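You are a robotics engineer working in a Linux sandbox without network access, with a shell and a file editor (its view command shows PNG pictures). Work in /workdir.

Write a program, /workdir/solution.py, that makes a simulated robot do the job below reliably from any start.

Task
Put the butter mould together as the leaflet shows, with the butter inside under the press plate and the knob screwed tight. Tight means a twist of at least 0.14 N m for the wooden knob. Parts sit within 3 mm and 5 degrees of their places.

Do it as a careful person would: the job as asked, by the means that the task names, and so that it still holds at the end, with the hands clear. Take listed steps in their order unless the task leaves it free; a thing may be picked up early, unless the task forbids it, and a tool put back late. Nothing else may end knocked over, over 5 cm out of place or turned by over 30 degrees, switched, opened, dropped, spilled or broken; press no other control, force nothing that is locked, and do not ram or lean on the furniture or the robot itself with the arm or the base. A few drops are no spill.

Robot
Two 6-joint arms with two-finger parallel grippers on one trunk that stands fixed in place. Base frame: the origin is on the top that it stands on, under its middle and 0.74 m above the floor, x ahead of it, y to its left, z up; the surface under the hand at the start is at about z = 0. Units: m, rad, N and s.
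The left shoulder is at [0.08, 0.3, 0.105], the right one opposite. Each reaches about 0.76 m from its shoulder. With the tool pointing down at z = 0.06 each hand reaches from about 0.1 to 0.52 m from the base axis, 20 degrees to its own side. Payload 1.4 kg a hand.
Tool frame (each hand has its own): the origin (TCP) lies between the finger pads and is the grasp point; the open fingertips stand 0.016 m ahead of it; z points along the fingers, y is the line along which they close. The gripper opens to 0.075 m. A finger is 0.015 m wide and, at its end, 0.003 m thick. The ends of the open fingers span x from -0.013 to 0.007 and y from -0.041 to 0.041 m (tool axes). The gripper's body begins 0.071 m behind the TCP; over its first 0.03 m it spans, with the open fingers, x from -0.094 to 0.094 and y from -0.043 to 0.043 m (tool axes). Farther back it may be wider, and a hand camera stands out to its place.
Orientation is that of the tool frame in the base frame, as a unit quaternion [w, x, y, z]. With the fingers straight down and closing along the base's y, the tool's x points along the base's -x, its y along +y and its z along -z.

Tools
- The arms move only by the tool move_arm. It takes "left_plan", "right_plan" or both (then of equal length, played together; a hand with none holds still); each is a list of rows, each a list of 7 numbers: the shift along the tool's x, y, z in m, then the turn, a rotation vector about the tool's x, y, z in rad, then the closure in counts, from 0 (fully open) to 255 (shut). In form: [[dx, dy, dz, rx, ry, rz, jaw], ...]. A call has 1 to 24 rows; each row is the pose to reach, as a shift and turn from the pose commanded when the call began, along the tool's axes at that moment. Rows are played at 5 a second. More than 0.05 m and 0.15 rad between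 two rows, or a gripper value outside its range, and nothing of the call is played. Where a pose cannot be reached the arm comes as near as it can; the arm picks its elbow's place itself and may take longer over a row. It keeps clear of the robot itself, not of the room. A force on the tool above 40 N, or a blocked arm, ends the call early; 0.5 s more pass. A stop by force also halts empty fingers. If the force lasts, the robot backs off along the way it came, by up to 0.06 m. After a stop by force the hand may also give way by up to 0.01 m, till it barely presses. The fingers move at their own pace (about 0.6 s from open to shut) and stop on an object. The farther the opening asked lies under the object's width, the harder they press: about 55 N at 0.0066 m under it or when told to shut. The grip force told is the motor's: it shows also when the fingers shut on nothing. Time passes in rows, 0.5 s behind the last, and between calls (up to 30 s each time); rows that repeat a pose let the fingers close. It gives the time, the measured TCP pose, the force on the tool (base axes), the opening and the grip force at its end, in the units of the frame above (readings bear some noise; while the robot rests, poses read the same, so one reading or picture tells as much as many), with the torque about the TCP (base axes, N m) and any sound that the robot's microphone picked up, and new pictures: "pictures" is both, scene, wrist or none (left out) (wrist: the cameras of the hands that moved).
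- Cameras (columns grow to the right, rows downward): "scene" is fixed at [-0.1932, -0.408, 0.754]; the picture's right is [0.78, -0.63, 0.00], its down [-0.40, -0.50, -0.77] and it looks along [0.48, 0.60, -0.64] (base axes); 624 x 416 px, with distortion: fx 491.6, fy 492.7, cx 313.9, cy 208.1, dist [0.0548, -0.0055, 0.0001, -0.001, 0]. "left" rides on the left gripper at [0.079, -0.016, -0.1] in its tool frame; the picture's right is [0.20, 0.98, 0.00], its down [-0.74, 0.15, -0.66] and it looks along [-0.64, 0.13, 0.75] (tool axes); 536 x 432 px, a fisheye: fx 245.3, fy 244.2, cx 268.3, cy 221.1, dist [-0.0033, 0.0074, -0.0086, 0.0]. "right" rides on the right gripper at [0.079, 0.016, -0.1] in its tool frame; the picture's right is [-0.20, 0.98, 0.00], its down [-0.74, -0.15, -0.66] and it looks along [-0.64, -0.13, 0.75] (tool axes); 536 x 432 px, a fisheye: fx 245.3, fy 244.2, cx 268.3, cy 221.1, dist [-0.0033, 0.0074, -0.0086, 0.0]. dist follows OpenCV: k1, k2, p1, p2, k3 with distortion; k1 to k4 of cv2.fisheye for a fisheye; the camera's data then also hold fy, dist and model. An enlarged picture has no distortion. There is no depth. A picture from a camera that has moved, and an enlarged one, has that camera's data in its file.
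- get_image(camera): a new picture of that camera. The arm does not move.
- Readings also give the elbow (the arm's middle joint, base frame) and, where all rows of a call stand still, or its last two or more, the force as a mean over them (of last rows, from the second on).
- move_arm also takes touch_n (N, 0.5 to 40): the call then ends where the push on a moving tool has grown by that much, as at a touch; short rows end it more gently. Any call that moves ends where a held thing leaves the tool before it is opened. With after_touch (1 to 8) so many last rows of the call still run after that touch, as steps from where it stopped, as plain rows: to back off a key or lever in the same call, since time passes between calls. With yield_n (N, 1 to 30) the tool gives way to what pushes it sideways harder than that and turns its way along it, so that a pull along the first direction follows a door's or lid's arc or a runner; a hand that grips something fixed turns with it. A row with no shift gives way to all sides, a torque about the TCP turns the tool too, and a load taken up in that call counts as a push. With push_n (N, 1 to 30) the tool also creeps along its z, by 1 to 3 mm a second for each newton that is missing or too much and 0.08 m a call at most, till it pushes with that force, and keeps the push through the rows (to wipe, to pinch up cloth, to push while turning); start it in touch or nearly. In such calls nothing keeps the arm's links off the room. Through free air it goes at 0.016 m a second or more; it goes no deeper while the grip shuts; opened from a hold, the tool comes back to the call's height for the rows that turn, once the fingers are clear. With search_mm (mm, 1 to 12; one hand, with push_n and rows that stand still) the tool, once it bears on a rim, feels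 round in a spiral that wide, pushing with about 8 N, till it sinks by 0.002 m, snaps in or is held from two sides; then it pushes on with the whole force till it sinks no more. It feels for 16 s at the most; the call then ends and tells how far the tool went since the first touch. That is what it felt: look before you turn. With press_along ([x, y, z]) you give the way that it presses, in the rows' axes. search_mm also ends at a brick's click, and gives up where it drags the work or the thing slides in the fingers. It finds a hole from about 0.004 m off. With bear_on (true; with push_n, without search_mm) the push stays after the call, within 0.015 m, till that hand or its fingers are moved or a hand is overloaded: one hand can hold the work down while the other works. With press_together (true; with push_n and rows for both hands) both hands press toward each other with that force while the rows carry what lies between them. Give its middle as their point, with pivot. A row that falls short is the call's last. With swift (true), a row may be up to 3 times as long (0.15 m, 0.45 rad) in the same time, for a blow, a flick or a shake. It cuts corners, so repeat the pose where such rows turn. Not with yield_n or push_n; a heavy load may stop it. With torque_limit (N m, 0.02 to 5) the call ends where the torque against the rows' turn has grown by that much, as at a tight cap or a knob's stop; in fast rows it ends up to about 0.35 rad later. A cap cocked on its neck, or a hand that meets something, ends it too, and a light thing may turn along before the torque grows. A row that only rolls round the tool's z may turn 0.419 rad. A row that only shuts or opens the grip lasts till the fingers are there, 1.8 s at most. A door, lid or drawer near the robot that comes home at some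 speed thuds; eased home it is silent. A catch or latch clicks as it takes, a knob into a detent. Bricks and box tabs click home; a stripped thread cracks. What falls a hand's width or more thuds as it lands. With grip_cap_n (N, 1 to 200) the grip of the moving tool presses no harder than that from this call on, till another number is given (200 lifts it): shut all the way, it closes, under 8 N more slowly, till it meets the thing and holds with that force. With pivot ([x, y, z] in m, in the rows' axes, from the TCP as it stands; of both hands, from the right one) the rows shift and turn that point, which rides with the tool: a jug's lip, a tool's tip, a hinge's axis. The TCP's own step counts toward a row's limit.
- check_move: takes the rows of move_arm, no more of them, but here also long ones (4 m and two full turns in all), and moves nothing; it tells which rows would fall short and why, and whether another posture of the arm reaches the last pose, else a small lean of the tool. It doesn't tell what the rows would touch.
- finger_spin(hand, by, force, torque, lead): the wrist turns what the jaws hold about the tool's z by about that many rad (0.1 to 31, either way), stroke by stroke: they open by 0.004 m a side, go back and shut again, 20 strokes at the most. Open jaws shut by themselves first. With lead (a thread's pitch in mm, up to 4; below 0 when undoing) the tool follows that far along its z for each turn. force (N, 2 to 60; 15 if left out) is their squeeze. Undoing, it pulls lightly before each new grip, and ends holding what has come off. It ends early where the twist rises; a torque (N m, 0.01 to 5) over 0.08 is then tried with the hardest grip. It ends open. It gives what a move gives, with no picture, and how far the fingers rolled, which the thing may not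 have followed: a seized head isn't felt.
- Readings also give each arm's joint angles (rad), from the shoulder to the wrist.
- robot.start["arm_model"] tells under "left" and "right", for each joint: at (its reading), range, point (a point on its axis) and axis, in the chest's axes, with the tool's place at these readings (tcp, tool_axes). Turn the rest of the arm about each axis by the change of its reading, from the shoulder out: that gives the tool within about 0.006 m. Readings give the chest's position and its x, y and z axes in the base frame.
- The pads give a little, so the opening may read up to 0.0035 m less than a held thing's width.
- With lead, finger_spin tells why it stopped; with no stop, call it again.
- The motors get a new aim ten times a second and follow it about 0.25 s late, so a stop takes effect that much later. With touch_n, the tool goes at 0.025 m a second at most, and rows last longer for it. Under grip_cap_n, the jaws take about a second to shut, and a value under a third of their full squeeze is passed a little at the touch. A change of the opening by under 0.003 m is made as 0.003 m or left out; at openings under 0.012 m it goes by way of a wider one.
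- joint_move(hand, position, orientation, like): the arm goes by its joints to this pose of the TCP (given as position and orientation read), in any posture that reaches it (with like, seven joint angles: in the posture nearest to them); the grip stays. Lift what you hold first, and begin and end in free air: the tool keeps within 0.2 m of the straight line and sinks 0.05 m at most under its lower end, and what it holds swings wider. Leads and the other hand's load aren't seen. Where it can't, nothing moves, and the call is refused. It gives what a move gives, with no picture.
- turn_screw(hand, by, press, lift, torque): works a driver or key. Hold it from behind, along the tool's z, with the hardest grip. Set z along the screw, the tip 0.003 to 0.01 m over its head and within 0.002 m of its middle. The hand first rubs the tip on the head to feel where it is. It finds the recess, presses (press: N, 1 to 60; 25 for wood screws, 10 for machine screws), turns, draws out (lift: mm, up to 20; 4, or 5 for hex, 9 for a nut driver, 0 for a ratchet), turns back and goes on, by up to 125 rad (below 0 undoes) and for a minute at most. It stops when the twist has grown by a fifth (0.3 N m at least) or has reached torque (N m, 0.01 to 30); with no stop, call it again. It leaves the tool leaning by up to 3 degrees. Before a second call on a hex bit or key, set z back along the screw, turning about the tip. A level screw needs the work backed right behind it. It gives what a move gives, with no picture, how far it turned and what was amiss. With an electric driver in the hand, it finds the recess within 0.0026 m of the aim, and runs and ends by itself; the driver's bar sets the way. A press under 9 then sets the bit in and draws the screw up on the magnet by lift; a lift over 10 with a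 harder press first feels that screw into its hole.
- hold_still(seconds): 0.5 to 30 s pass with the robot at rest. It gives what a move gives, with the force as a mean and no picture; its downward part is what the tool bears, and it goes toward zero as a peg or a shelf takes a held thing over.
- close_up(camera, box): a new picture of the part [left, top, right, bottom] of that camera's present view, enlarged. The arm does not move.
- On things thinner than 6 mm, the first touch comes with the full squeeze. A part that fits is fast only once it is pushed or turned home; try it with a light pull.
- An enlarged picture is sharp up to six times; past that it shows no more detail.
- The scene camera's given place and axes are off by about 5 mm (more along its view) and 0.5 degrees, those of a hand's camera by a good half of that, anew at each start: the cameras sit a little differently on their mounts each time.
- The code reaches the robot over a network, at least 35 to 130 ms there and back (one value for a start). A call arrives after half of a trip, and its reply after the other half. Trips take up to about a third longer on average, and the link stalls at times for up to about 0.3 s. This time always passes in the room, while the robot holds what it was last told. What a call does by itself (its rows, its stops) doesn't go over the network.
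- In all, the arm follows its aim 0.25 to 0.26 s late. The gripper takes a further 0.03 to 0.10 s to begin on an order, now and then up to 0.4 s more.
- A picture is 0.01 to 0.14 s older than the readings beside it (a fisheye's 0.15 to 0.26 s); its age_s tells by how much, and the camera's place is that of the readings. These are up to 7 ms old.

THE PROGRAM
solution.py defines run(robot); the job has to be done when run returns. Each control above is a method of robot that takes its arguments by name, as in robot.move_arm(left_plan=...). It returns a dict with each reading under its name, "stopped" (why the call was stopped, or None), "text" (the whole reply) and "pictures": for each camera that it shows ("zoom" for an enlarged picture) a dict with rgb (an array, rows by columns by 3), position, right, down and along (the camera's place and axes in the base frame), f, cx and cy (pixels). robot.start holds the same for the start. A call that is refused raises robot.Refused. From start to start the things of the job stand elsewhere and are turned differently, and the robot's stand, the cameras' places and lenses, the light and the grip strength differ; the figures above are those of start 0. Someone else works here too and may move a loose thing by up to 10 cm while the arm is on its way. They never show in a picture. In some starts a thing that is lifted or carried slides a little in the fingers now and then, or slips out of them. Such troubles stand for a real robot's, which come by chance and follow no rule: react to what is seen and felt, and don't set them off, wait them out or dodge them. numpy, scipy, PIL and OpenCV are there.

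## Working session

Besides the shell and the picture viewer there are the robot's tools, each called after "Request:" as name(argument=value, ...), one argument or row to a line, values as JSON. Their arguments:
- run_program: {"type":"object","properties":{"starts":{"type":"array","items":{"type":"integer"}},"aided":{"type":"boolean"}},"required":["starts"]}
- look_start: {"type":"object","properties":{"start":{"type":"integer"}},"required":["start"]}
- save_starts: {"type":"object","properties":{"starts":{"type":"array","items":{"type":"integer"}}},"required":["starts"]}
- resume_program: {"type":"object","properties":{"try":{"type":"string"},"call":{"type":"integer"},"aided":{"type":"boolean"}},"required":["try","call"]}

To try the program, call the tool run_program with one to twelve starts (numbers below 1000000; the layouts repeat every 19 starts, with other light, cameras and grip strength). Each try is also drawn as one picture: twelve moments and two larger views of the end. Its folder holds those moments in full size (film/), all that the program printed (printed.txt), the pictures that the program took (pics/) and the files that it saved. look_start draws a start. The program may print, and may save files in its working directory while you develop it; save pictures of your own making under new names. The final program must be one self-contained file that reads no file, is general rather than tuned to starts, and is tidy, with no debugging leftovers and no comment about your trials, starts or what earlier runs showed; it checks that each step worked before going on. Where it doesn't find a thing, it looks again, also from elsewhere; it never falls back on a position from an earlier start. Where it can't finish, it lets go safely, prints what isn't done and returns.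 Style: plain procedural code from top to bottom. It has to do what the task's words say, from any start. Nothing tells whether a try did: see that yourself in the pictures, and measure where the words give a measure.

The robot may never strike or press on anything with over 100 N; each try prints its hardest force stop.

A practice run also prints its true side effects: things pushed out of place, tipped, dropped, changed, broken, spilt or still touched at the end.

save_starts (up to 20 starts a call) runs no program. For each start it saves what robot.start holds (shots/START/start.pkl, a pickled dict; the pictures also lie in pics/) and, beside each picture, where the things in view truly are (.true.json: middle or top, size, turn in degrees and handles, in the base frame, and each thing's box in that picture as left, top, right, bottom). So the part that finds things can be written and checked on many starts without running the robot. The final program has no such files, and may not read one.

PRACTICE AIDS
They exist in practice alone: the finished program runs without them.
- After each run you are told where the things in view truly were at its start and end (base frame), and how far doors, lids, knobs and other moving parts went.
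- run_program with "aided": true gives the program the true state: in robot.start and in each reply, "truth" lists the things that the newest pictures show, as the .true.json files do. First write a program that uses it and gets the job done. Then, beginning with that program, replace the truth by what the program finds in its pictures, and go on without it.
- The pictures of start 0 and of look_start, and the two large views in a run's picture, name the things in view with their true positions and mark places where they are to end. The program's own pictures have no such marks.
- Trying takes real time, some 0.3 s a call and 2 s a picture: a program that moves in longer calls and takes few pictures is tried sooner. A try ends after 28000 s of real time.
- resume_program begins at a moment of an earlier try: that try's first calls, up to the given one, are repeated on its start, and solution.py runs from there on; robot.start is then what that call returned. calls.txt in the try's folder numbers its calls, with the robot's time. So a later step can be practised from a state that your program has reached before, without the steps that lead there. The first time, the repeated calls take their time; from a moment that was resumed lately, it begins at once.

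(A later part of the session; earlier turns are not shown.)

```bash
cd /workdir; ls; wc -l src/*; cat build.py; cat ed.py
```

```text
build.py
dev
ed.py
mont.py
pics
runs
shots
solution.py
src
src_ctx3
start0
tr.py
  256 src/a_shapes.py
  284 src/b_vision.py
   81 src/c_arm.py
  343 src/d_plan.py
  135 src/e_move.py
  288 src/f_survey.py
  321 src/g_task.py
   67 src/z_debug.py
 1775 total
import sys,glob,re
final='--final' in sys.argv
extra=[a for a in sys.argv[1:] if a.endswith('.py')]
src=''.join(open(f).read() for f in sorted(glob.glob('/workdir/src/[a-y]_*.py')))
if final:
    src=''.join(l for l in src.splitlines(True) if not l.rstrip().endswith('#dbg'))
else:
    src+=open('/workdir/src/z_debug.py').read()
for f in extra: src+='\n\n'+open(f).read()
open('/workdir/dev/sol.py' if '--lib' in sys.argv else '/workdir/solution.py','w').write(src)
def sub(f,a,b):
    f='/workdir/src/'+f if not f.startswith('/') else f
    import glob
    if not f.endswith('.py'): f=glob.glob(f+'_*.py')[0]
    s=open(f).read();assert s.count(a)>=1,(f,a);open(f,'w').write(s.replace(a,b))
def between(f,a,b,new):
    import glob
    f=glob.glob('/workdir/src/'+f+'_*.py')[0];s=open(f).read();i=s.index(a);j=s.index(b,i) if b else len(s);open(f,'w').write(s[:i]+new+s[j:])
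```

```bash
cd /workdir; cat src/a_shapes.py src/b_vision.py
```

```text
"""Puts the butter mould together: sides, ends, clamps, butter, press plate, knob.

Every part has an edge model that is fitted to the hand cameras' pictures.  A first
look round finds the parts and calibrates both arms.  Each part is then picked up,
lined up with its place by sight, felt home, and checked before the next one.
Poses are 4 x 4 matrices in the base frame, in metres; shapes are given in millimetres.
"""
import itertools
from types import SimpleNamespace

import cv2
import numpy as np
from scipy.optimize import least_squares
from scipy.spatial import ConvexHull
from scipy.spatial.transform import Rotation

MM = 1e-3
DEG = np.pi / 180
HANDS = ('left', 'right')
RANDOM = np.random.default_rng(0)


class Trouble(Exception):
    """A step did not work out; the text says why."""


# ---------------------------------------------------------------- poses

def pose(rotation=np.eye(3), position=(0, 0, 0)):
    T = np.eye(4)
    T[:3, :3] = rotation
    T[:3, 3] = position
    return T


def shift(x=0.0, y=0.0, z=0.0):
    return pose(position=(x, y, z))


def turn(axis, angle):
    """Rotation(s) about the x, y or z axis (0, 1, 2)."""
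    T = np.tile(np.eye(4), np.shape(angle) + (1, 1))
    i, j = (axis + 1) % 3, (axis + 2) % 3
    T[..., i, i] = T[..., j, j] = np.cos(angle)
    T[..., j, i] = np.sin(angle)
    T[..., i, j] = -np.sin(angle)
    return T


def flat(x, y, z, yaw):
    """Upright pose(s) at a place, turned by yaw."""
    x, y, z, yaw = np.broadcast_arrays(x, y, z, yaw)
    T = turn(2, yaw)
    T[..., :3, 3] = np.stack([x, y, z], -1)
    return T


def inv(T):
    return np.linalg.inv(T)


def moved(T, points):
    return points @ np.swapaxes(T[..., :3, :3], -1, -2) + (T[:3, 3] if T.ndim == 2 else T[..., None, :3, 3])


def from_step(step):
    """Pose from a shift and a rotation vector."""
    return pose(Rotation.from_rotvec(step[3:]).as_matrix(), step[:3])


def to_step(T):
    return np.r_[T[:3, 3], Rotation.from_matrix(T[:3, :3]).as_rotvec()]


def about(point, T):
    """The motion T carried out about a point instead of the origin."""
    return shift(*point) @ T @ shift(*-np.asarray(point))


def unit(v):
    return v / (np.linalg.norm(v, axis=-1, keepdims=True) + 1e-12)


def yaw_of(T):
    return np.arctan2(T[1, 0] - T[0, 1], T[0, 0] + T[1, 1])


def spread(mm, degrees):
    """Sizes for the three shifts and the three turns of a step."""
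    return np.r_[np.broadcast_to(mm, 3) * MM, np.broadcast_to(degrees, 3) * DEG]


QUARTER_TURNS = np.array([pose(R) for R in Rotation.create_group('O').as_matrix().round()])


# ---------------------------------------------------------------- shapes
# A shape holds samples of its edges (point, direction, the normals of the two faces
# that meet there, length, colour, the radius it is rounded to) and the convex pieces that it is made of.

# Mean and spread of each material: log brightness, log red/green, log green/blue,
# all taken against the table top's own.
COLOURS = {
    'table': ((-0.1, 0.0, 0.0), (0.4, 0.03, 0.04)),
    'wood': ((0.0, 0.1, 0.2), (0.45, 0.05, 0.065)),
    'walnut': ((-0.7, 0.15, 0.04), (0.45, 0.08, 0.1)),
    'red': ((-0.65, 0.78, -0.03), (0.5, 0.22, 0.12)),
    'yellow': ((0.3, -0.02, 0.47), (0.35, 0.05, 0.13)),
    'slate': ((-0.5, -0.22, -0.23), (0.4, 0.045, 0.05)),
    'white': ((0.45, -0.11, -0.09), (0.3, 0.04, 0.06)),
    'black': ((-1.5, -0.18, -0.22), (0.4, 0.07, 0.09)),
}
COLOUR = {name: i for i, name in enumerate(COLOURS)}
EDGE_KEYS = ('point', 'along', 'face1', 'face2', 'length', 'smooth', 'colour', 'radius')


def make_shape(edges, pieces):
    shape = {key: np.array(values) for key, values in zip(EDGE_KEYS, zip(*edges))}
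    shape['pieces'] = pieces
    return with_planes(shape)


def with_planes(shape):
    planes = [np.unique(ConvexHull(piece).equations.round(7), axis=0) for piece in shape['pieces']]
    shape['planes'] = np.vstack(planes)
    shape['first'] = np.cumsum([0] + [len(p) for p in planes[:-1]])
    shape['corners'] = np.vstack(shape['pieces'])
    shape['middle'] = (shape['corners'].min(0) + shape['corners'].max(0)) / 2
    return shape


def box_corners(box):
    return np.array(list(itertools.product(*np.reshape(box, (3, 2))))) * MM


def mirrored(x0, x1, y0, y1, z0, z1):
    """A box with its mirror images in x and y."""
    return list({(*sorted((a * x0, a * x1)), *sorted((b * y0, b * y1)), z0, z1)
                 for a in (1, -1) for b in (1, -1)})


def joined_boxes(boxes, colour, radius=0.8):
    """The shape that some boxes (x0, x1, y0, y1, z0, z1) make together, with its outer edges rounded."""
    spans = np.reshape(boxes, (-1, 3, 2)).astype(float)
    grid = [np.unique(spans[:, axis]) for axis in range(3)]
    cells = np.stack(np.meshgrid(*[(g[1:] + g[:-1]) / 2 for g in grid], indexing='ij'), -1)[..., None, :]
    full = np.pad(((cells > spans[..., 0]) & (cells < spans[..., 1])).all(-1).any(-1), 1)
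    edges = []
    for a in range(3):
        b, c = (a + 1) % 3, (a + 2) % 3
        for j, k in itertools.product(range(len(grid[b])), range(len(grid[c]))):
            round_line = full.transpose(a, b, c)[1:-1, j:j + 2, k:k + 2].reshape(-1, 4)
            i = 0
            for filled, run in itertools.groupby(map(tuple, round_line)):
                n = len(list(run))
                begin, end = grid[a][i] + 0.7, grid[a][i + n] - 0.7
                i += n
                if sum(filled) in (1, 3):
                    out = np.array(filled, float) @ [[1, 1], [1, -1], [-1, 1], [-1, -1]]
                    count = max(1, round((end - begin) / 1.5))
                    for s in begin + (np.arange(count) + 0.5) * (end - begin) / count:
                        point = np.roll([s, grid[b][j], grid[c][k]], a) * MM
                        edges.append((point, np.eye(3)[a], np.eye(3)[b] * out[0], np.eye(3)[c] * out[1],
                                      (end - begin) / count * MM, False, COLOUR[colour],
                                      radius * MM * (sum(filled) == 1)))
    return make_shape(edges, [box_corners(box) for box in boxes])


def turned(profile, rims, colour):
    """A shape of revolution about z from its (radius, height) profile; rims lists its sharp corners."""
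    profile = np.array([(0, profile[0][1]), *profile, (0, profile[-1][1])]) * MM
    slopes = unit(np.diff(profile, axis=0))
    normals = [np.array([dz, 0, -dr]) for dr, dz in slopes]
    step = 6 * DEG
    edges = []
    for i in rims:
        radius, z = profile[i + 1]
        for R in turn(2, np.arange(60) * step)[:, :3, :3]:
            edges.append((R @ [radius, 0, z], R[:, 1], R @ normals[i], R @ normals[i + 1],
                          radius * step, False, COLOUR[colour], 0))
    pieces = []
    half = turn(2, step / 2)[:3, :3]
    for i in range(1, len(profile) - 2):
        length = np.linalg.norm(profile[i + 1] - profile[i])
        count = max(1, round(length / (2 * MM)))
        for R in turn(2, np.arange(60) * step)[:, :3, :3]:
            for s in (np.arange(count) + 0.5) / count:
                radius, z = profile[i] + s * (profile[i + 1] - profile[i])
                edges.append((R @ [radius, 0, z], R @ [slopes[i, 0], 0, slopes[i, 1]], R @ half @ normals[i],
                              R @ half.T @ normals[i], length / count, True, COLOUR[colour], 0))
        pieces.append(np.array([R @ [radius, 0, z] for radius, z in profile[i:i + 2]
                                for R in turn(2, np.arange(12) * 30 * DEG)[:, :3, :3]]))
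    return make_shape(edges, pieces)


def combined(members):
    """One rigid shape from (shape, pose) pairs."""
    shape = {key: np.concatenate([s[key] for s, _ in members]) for key in EDGE_KEYS[4:]}
    shape['point'] = np.vstack([moved(T, s['point']) for s, T in members])
    for key in ('along', 'face1', 'face2'):
        shape[key] = np.vstack([s[key] @ T[:3, :3].T for s, T in members])
    shape['pieces'] = [moved(T, piece) for s, T in members for piece in s['pieces']]
    return with_planes(shape)


def slotted_board(x, y, z, floor, slot_x, slot_y0, slot_y1, colour):
    """A board with two slots along x."""
    return joined_boxes([(-x, x, -y, y, 0, floor), (-x, x, -slot_y0, slot_y0, 0, z)]
                        + mirrored(-x, x, slot_y1, y, 0, z) + mirrored(slot_x, x, -y, y, 0, z), colour)


# Each part's origin is the middle of its foot; x runs along it, the fingers close along y.
# A side has its grooves on the +y face.
SHAPES = {
    'base': slotted_board(120, 62, 22, 12, 100.4, 27.6, 42.4, 'wood'),
    'side holder': slotted_board(115, 55, 24, 10, 101, 22.1, 37.9, 'slate'),
    'end holder': slotted_board(45, 55, 24, 10, 33.6, 22.8, 37.2, 'slate'),
    'side': joined_boxes([(-100, 100, -7, 2, 0, 64), (-77.6, 77.6, -7, 2, 0, 70), (-59.6, 59.6, -7, 7, 0, 70)]
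                         + mirrored(72.6, 100, -7, 7, 0, 64) + mirrored(72.6, 77.6, -7, 7, 0, 70)
                         + mirrored(93.2, 100, -7, 7, 0, 70), 'wood'),
    'end': joined_boxes([(-32.5, 32.5, -6, 6, 0, 60)], 'wood'),
    'clamp': joined_boxes([(-55, 55, -7, 7, 25, 40)] + mirrored(43, 55, -7, 7, 0, 40), 'walnut'),
    'butter': joined_boxes([(-57, 57, -24, 24, 0, 48)], 'yellow', 2.5),
    'plate': combined([(joined_boxes([(-59, 59, -27, 27, 0, 20)], 'wood', 0.5), np.eye(4)),
                       (turned([(4, 20), (4, 32)], (0, 1), 'yellow'), np.eye(4))]),
    'knob': turned([(13, 0), (12.5, 6), (9, 14), (16, 20), (16, 33), (12, 38)], (0, 3, 4, 5), 'red'),
    'dish': joined_boxes([(-80, 80, -50, 50, 0, 4)], 'white'),
}
IN_HOLDER = (shift(0, -0.03, 0.01), shift(0, 0.03, 0.01))
for board in ('side', 'end'):
    SHAPES[board + 's'] = combined([(SHAPES[board + ' holder'], np.eye(4))] + [(SHAPES[board], T) for T in IN_HOLDER])


def hand_shape(width):
    """The fingers and the gripper's body in the tool frame, for an opening."""
    finger = np.array([(x, y, z) for xs, ys, z in (((-7, 6), (0, 3), 16), ((-15, 7), (0, 5.5), -4),
                                                   ((-62, 9), (0, 23), -54), ((-75, 9), (0, 24), -70))
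                       for x in xs for y in ys]) * MM + (0, width / 2, 0)
    return with_planes({'pieces': [finger, finger * (1, -1, 1), box_corners((-85, 9, -48, 48, -100, -64))]})


def hidden_by(shape, points, eye):
    """Which points (in the shape's frame) the shape hides from the eye."""
    normals, offsets = shape['planes'][:, :3], shape['planes'][:, 3]
    height = points @ normals.T + offsets
    rate = (eye @ normals.T + offsets) - height
    rate[np.abs(rate) < 1e-12] = 1e-12
    t = -height / rate
    enter = np.maximum.reduceat(np.where(rate < 0, t, 0), shape['first'], axis=1)
    leave = np.minimum.reduceat(np.where(rate > 0, t, 1), shape['first'], axis=1)
    return (np.maximum(enter, 0) < np.minimum(leave, 1)).any(1)


def gap_to(shape, points):
    """Roughly how far each point (in the shape's frame) lies outside the shape."""
    height = points @ shape['planes'][:, :3].T + shape['planes'][:, 3]
    return np.maximum.reduceat(height, shape['first'], axis=-1).min(-1)


# ---------------------------------------------------------------- pictures
# A view holds the pictures taken from one place (the whole one first, then enlarged
# ones), the camera's pose, and the shapes with poses that may hide things from it.

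def camera_pose(picture):
    u, _, vt = np.linalg.svd(np.c_[picture['right'], picture['down'], picture['along']])
    return pose(u @ vt, picture['position'])


def project(picture, points):
    """Pixels of points given in the camera's frame."""
    x, y, z = points[..., 0], points[..., 1], points[..., 2]
    if picture.get('model') == 'fisheye':
        radius = np.hypot(x, y) + 1e-12
        angle = np.arctan2(radius, z)
        scale = angle * np.polyval([*picture['dist'][::-1], 1], angle ** 2) / radius
        x, y = x * scale, y * scale
    else:
        x, y = x / np.maximum(z, 1e-3), y / np.maximum(z, 1e-3)
        if picture.get('model'):
            k1, k2, p1, p2, k3 = picture['dist']
            r2 = np.minimum(x * x + y * y, 2)
            scale = 1 + r2 * (k1 + r2 * (k2 + r2 * k3))
            x, y = x * scale + 2 * p1 * x * y + p2 * (r2 + 2 * x * x), y * scale + 2 * p2 * x * y + p1 * (r2 + 2 * y * y)
    return np.stack([picture['f'] * x + picture['cx'], picture.get('fy', picture['f']) * y + picture['cy']], -1)


def in_picture(picture, pixels, margin=3):
    rows, columns = picture['rgb'].shape[:2]
    u, v = pixels[..., 0], pixels[..., 1]
    inside = (u > margin) & (v > margin) & (u < columns - 1 - margin) & (v < rows - 1 - margin)
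    if picture.get('model') == 'fisheye':
        inside &= np.hypot(u - picture['cx'], v - picture['cy']) < columns / 2 - 6 - margin
    return inside


def sample(image, pixels):
    pixels = pixels.astype(np.float32)
    return cv2.remap(image, pixels[..., 0], pixels[..., 1], cv2.INTER_LINEAR, borderMode=cv2.BORDER_REPLICATE)


def tints(picture):
    """Log brightness and the two log colour ratios of each pixel."""
    light = np.log(cv2.GaussianBlur(picture['rgb'].astype(np.float32), (0, 0), 0.8) + 4)
    return np.dstack([light.mean(2), light[..., 0] - light[..., 1], light[..., 1] - light[..., 2]])


def table_tint(views):
    """The commonest warm tint on the work top, as these views of one camera show it."""
    spots = np.stack(np.meshgrid(np.arange(0.08, 0.58, 0.01), np.arange(-0.55, 0.7, 0.01), [0]), -1).reshape(-1, 3)
    seen = []
    for view in views:
        picture = view['pictures'][0]
        pixels = project(picture, moved(inv(view['camera']), spots))
        seen.append(sample(tints(picture), pixels[None, in_picture(picture, pixels)])[0])
    seen = np.vstack(seen)
    seen = seen[(seen[:, 1] > 0.04) & (seen[:, 0] > 3.3)]
    bins = np.arange(0, 0.6, 0.01)
    counts = cv2.GaussianBlur(np.histogram2d(seen[:, 1], seen[:, 2], [bins, bins])[0], (0, 0), 2)
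    mode = bins[list(np.unravel_index(counts.argmax(), counts.shape))] + 0.005
    return np.median(seen[(np.abs(seen[:, 1:] - mode) < 0.04).all(1)], 0)


def materials(view, picture):
    """For each pixel, how likely each of the materials is."""
    if 'materials' not in picture:
        tint = tints(picture) - np.float32(view['arm'].table)
        odds = np.array([(1 + cv2.transform(((tint - np.float32(mean)) / np.float32(spread)) ** 2, np.ones((1, 3))) / 8)
                         ** np.float32(-5.5) / np.float32(np.prod(spread)) for mean, spread in COLOURS.values()])
        picture['materials'] = np.float16(odds / (odds.sum(0) + np.float32(1e-3)))
    return picture['materials']


def material_at(maps, colour, pixels):
    u = np.clip(pixels[..., 0] + 0.5, 0, maps.shape[2] - 1).astype(int)
    v = np.clip(pixels[..., 1] + 0.5, 0, maps.shape[1] - 1).astype(int)
    return np.float32(maps[colour, v, u])


def unhidden(view, points, others):
    """Which points (in the base frame) neither the hand nor the other things hide."""
    free = np.ones(len(points), bool)
    for shape, T in list(others) + view['screens']:
        back = inv(T)
        free[free] = ~hidden_by(shape, moved(back, points[free]), moved(back, view['camera'][:3, 3]))
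    return free


# ---------------------------------------------------------------- fitting shapes to pictures

def edge_marks(view, pictures, shape, T, others, reach):
    """Looks across each visible edge of the shape, in the sharpest picture that shows it.

    Gives, for each sample, how a small step of the shape moves it across its edge (in
    pixels), and the offsets and strengths of the picture's edges within reach pixels.
    """
    in_camera = inv(view['camera']) @ T
    to_eye = inv(in_camera)[:3, 3] - shape['point']
    facing1, facing2 = (to_eye * shape['face1']).sum(1), (to_eye * shape['face2']).sum(1)
    front1, front2 = facing1 > 0, facing2 > 0
    index = np.nonzero(np.where(shape['smooth'], front1 != front2, front1 | front2))[0]
    bulge = unit(shape['face1'] * abs(facing2)[:, None] + shape['face2'] * abs(facing1)[:, None])
    rounded = shape['point'] + shape['radius'][:, None] * (bulge - shape['face1'] - shape['face2'])
    points = moved(in_camera, rounded[index])
    ahead = points + 1e-4 * shape['along'][index] @ in_camera[:3, :3].T
    best, scale = np.full(len(index), -1), np.zeros(len(index))
    for k, picture in enumerate(pictures):
        pixels = project(picture, points)
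        stretch = np.linalg.norm(project(picture, ahead) - pixels, axis=1) / 1e-4
        better = in_picture(picture, pixels) & (points[:, 2] > 0.01) & (stretch > scale)
        best[better], scale[better] = k, stretch[better]
    run = np.cumsum(scale * shape['length'][index])
    spacing = max(4.0, run[-1] / 900)
    keep = (best >= 0) & (np.diff(run // spacing, prepend=0) > 0)
    outward = shape['face1'][index] + shape['face2'][index]
    keep[keep] = unhidden(view, moved(T, shape['point'][index] + 1e-4 * outward)[keep], [(shape, T), *others])
    marks = []
    for k, picture in enumerate(pictures):
        mine = keep & (best == k)
        if not mine.any():
            continue
        i = index[mine]
        pixels = project(picture, points[mine])
        slope = np.stack([project(picture, points[mine] + 1e-5 * axis) - pixels for axis in in_camera[:3, :3].T], -1) / 1e-5
        tangent = unit(np.einsum('nij,nj->ni', slope, shape['along'][i]))
        normal = np.c_[-tangent[:, 1], tangent[:, 0]]
        normal *= np.where(np.einsum('ni,nij,nj->n', normal, slope, outward[mine]) < 0, -1, 1)[:, None]
        across = np.einsum('ni,nij->nj', normal, slope)
        offsets = np.arange(-reach - 4, reach + 4.1, 0.5)
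        line = pixels[:, None] + offsets[:, None] * normal[:, None]
        if 'light' not in picture:
            picture['light'] = np.log(cv2.GaussianBlur(picture['rgb'].astype(np.float32), (0, 0), 0.6) + 12)
        light = sum(sample(picture['light'], line + s * tangent[:, None]) for s in (-2.2, -0.7, 0.7, 2.2)) / 4
        change = np.linalg.norm(light[:, 9:-7] - light[:, 7:-9], axis=-1)
        before, middle, after = change[:, :-2], change[:, 1:-1], change[:, 2:]
        floor = 0.035 ** 2 + (4 * np.percentile(change, 25)) ** 2
        own = material_at(materials(view, picture), shape['colour'][i][:, None], line)
        sums = np.cumsum(own, axis=1)
        inside, outside = (sums[:, 7:-11] - sums[:, 1:-17]) / 6, (sums[:, 16:-2] - sums[:, 10:-8]) / 6
        outline = (front1 != front2)[i][:, None]
        strength = middle ** 2 / (middle ** 2 + floor) * (middle >= before) * (middle > after)
        weight = strength * np.where(outline, 0.15 + 0.35 * inside + 0.5 * inside * (1 - outside), 0.15 + 0.35 * inside)
        place = offsets[9:-9] + 0.25 * (before - after) / np.minimum(before - 2 * middle + after, -1e-9)
        top = np.argsort(-weight, axis=1)[:, :5]
        marks.append((np.c_[across, np.cross(shape['point'][i], across)],
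                      *(np.take_along_axis(a, top, 1) for a in (place, weight, strength * (0.3 + 0.7 * inside)))))
    return [np.vstack(part) for part in zip(*marks)]


def settle(marks, steps, prior, origin, blurs):
    """Draws each trial step toward the nearest edges; gives the steps, their scores and information."""
    across, place, weight, _ = marks
    for blur in blurs:
        miss = place - (steps @ across.T)[..., None]
        match = weight * np.exp(-0.5 * (miss / blur) ** 2)
        share = match / (match.sum(-1, keepdims=True) + 0.12)
        noise = 2 * max(blur, 0.8) ** 2
        information = (across.T * share.sum(-1)[:, None]) @ across / noise
        pull = (share * miss).sum(-1) @ across / noise + (origin - steps) @ prior
        steps = steps + np.linalg.solve(information + prior, pull[..., None])[..., 0]
    scores = match.max(-1).sum(-1) - 0.5 * ((steps - origin) @ prior * (steps - origin)).sum(-1)
    return steps, scores, information


def fit(view, shape, guess, spread, others=(), search=True):
    """Fits a shape's pose to a view.

    spread is how far the guess may be off: three shifts and three turns along the shape's
    own axes.  Gives the pose, the share of its edges that the pictures bear out, the
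    number of edge samples and the information that they give.
    """
    prior = np.diag(np.asarray(spread, float) ** -2)
    T = guess
    whole = view['pictures'][:1]
    rounds = [(whole, 18, 2.5), (whole, 7, 1.2)] if search else []
    rounds += [(whole, 3, 0)] + [(view['pictures'], 5, 0)] * (1 + (len(view['pictures']) > 1))
    for pictures, reach, blur in rounds:
        marks = edge_marks(view, pictures, shape, T, others, reach)
        if not marks or len(marks[0]) < 15:
            return {'pose': guess, 'match': 0.0, 'count': 0}
        across, place, weight, strength = marks
        origin = to_step(inv(T) @ guess)
        steps = np.zeros((1, 6))
        if blur:
            width = np.linalg.cholesky(inv(prior + across.T @ across / len(across) / (0.45 * reach) ** 2))
            steps = np.r_[steps, RANDOM.normal(size=(700, 6)) @ width.T * RANDOM.uniform(0.2, 1, (700, 1))]
            miss = np.float32(place[::2]) - np.float32(steps @ across[::2].T)[..., None]
            scores = (np.float32(weight[::2]) / (1 + (miss / np.float32(blur)) ** 2)).max(-1).sum(-1)
            steps = steps[np.r_[0, np.argsort(-scores)[:15]]]
        blurs = [b for b in (3, 2.5, 2, 1.6) if b <= 1.4 * blur] + [1.4, 1.2, 1, 0.9, 0.8, 0.8]
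        steps, scores, information = settle(marks, steps, prior, origin, blurs)
        best = scores.argmax()
        T = T @ from_step(steps[best])
    miss = place - (across @ steps[best])[:, None]
    match = (strength * np.exp(-0.5 * (miss / 1.2) ** 2)).max(1).mean()
    return {'pose': T, 'match': match, 'count': len(across), 'information': information[best]}


def outline_maps(view, others):
    """Blurred materials of the view's whole picture, and where the hand and the other things leave it clear."""
    picture = view['pictures'][0]
    clear = in_picture(picture, np.stack(np.indices(picture['rgb'].shape[:2])[::-1], -1)).astype(np.uint8)
    for shape, T in view['screens'] + list(others):
        for piece in shape['pieces']:
            points = moved(inv(view['camera']) @ T, piece[::len(piece) // 17 + 1])
            mixed = (points[:, None] + np.linspace(0, 1, 5)[:, None, None, None] * (points - points[:, None])).reshape(-1, 3)
            pixels = project(picture, mixed[mixed[:, 2] > 0])
            if len(pixels):
                cv2.fillConvexPoly(clear, cv2.convexHull(np.clip(pixels, -2000, 2000).astype(np.int32)), 0)
    return np.array([cv2.GaussianBlur(np.float32(m), (0, 0), 1.2) for m in materials(view, picture)] + [clear], np.float16)


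def outline_scores(views, shape, poses, depth):
    """How well the shape's colour fills its outline, and ends there, at each of the poses."""
    sharp = np.nonzero(~shape['smooth'])[0]
    run = np.cumsum(shape['length'][sharp])
    i = sharp[np.searchsorted(run, (np.arange(130) + 0.5) / 130 * run[-1])]
    point, along, face1, face2, colour = (shape[key][i] for key in ('point', 'along', 'face1', 'face2', 'colour'))
    gained, seen, most = np.zeros((3, len(poses)))
    for view, maps in views:
        picture = view['pictures'][0]
        in_camera = inv(view['camera']) @ poses
        to_eye = inv(in_camera)[:, None, :3, 3] - point
        h, s = np.nonzero(((to_eye * face1).sum(-1) > 0) != ((to_eye * face2).sum(-1) > 0))
        out = np.cross(along[s], unit(to_eye[h, s]))
        length = np.linalg.norm(out, axis=1)
        out = unit(out) * np.sign((out * (face1 + face2)[s]).sum(1))[:, None] * depth
        pair = project(picture, moved(in_camera[h], point[s, None] + out[:, None] * [[-1], [1]]))
        near = np.minimum(1, picture['f'] / 900 / np.linalg.norm(to_eye[h, s], axis=1)) ** 2
        clear = length * material_at(maps, -1, pair).min(1)
        inside, outside = material_at(maps, colour[s, None], pair).T
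        paper = material_at(maps, COLOUR['white'], pair[:, 1]) * (colour[s] != COLOUR['yellow'])
        whole = np.bincount(h, length, len(poses)) + 1e-9
        gained += np.bincount(h, near * clear * (inside * (1 - paper) - outside), len(poses)) / whole
        seen += np.bincount(h, near * clear, len(poses)) / whole
        most = np.maximum(most, np.bincount(h, near, len(poses)) / (np.bincount(h, minlength=len(poses)) + 1e-9))
    return gained / np.maximum(seen, 0.6 * most + 1e-3)


def filled(views, shape, points):
    """How much of the shape's colour the views show at each set of points."""
    total, weight = np.zeros((2, len(points)))
    for view, maps in views:
        pixels = project(view['pictures'][0], moved(inv(view['camera']), points))
        clear = material_at(maps, -1, pixels)
        total += (sum(material_at(maps, colour, pixels) for colour in np.unique(shape['colour'])) * clear).sum(1)
        weight += clear.sum(1)
    return total / np.maximum(weight, 0.5 * points.shape[1])


def find(views, shape, rests, area, others, count, jitter):
    """The likeliest poses, with scores, of a shape that lies in about one of the poses rests, shifted on the table.

    area is (x0, x1, y0, y1); jitter is how far the pose may lie from those tried.
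    """
    views = [(view, outline_maps(view, others)) for view in views]
    spots = np.stack(np.meshgrid(np.arange(*area[:2], 0.007), np.arange(*area[2:], 0.007), [0]), -1).reshape(-1, 3)
    top = np.median(moved(rests, shape['corners'])[..., 2].max(1))
    spots = spots[filled(views, shape, spots[:, None] + np.linspace(0.1, 0.9, 5)[:, None] * (0, 0, top)) > 0.08]
    if not len(spots):
        return []
    middles = np.array([piece.mean(0) for piece in shape['pieces']])
    probes = shape['point'][::len(shape['point']) // 14 + 1]
    probes = moved(rests, 0.75 * probes + 0.25 * middles[np.linalg.norm(probes[:, None] - middles, axis=-1).argmin(1)])
    pairs = RANDOM.permutation(len(spots) * len(rests))[:200000]
    fills = np.concatenate([filled(views, shape, spots[some // len(rests), None] + probes[some % len(rests)])
                            for some in np.array_split(pairs, len(pairs) // 10000 + 1)])
    spot, rest = np.divmod(pairs[np.argsort(-fills)[:1000 + 250 * count]], len(rests))
    poses = flat(*spots[spot].T, 0) @ rests[rest]
    scores = outline_scores(views, shape, poses, 0.006)
    found = []
    while len(found) < count and scores.max() > 0.1:
        T = poses[scores.argmax()]
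        near = np.linalg.norm((poses - T)[:, :3] @ np.r_[shape['middle'], 1], axis=1) < 0.03
        scores[near & (poses[:, 2, :3] @ T[2, :3] > 0.9)] = 0
        for size in (1, 1, 0.7, 0.5, 0.3, 0.2):
            steps = RANDOM.normal(size=(40, 6)) * size * jitter
            tried = np.array([T] + [about(moved(T, shape['middle']), from_step(step)) @ T for step in steps])
            score = outline_scores(views, shape, tried, 0.003 + 0.002 * size)
            T = tried[score.argmax()]
        found.append((score.max(), T))
    return sorted(found, key=lambda pair: -pair[0])
```

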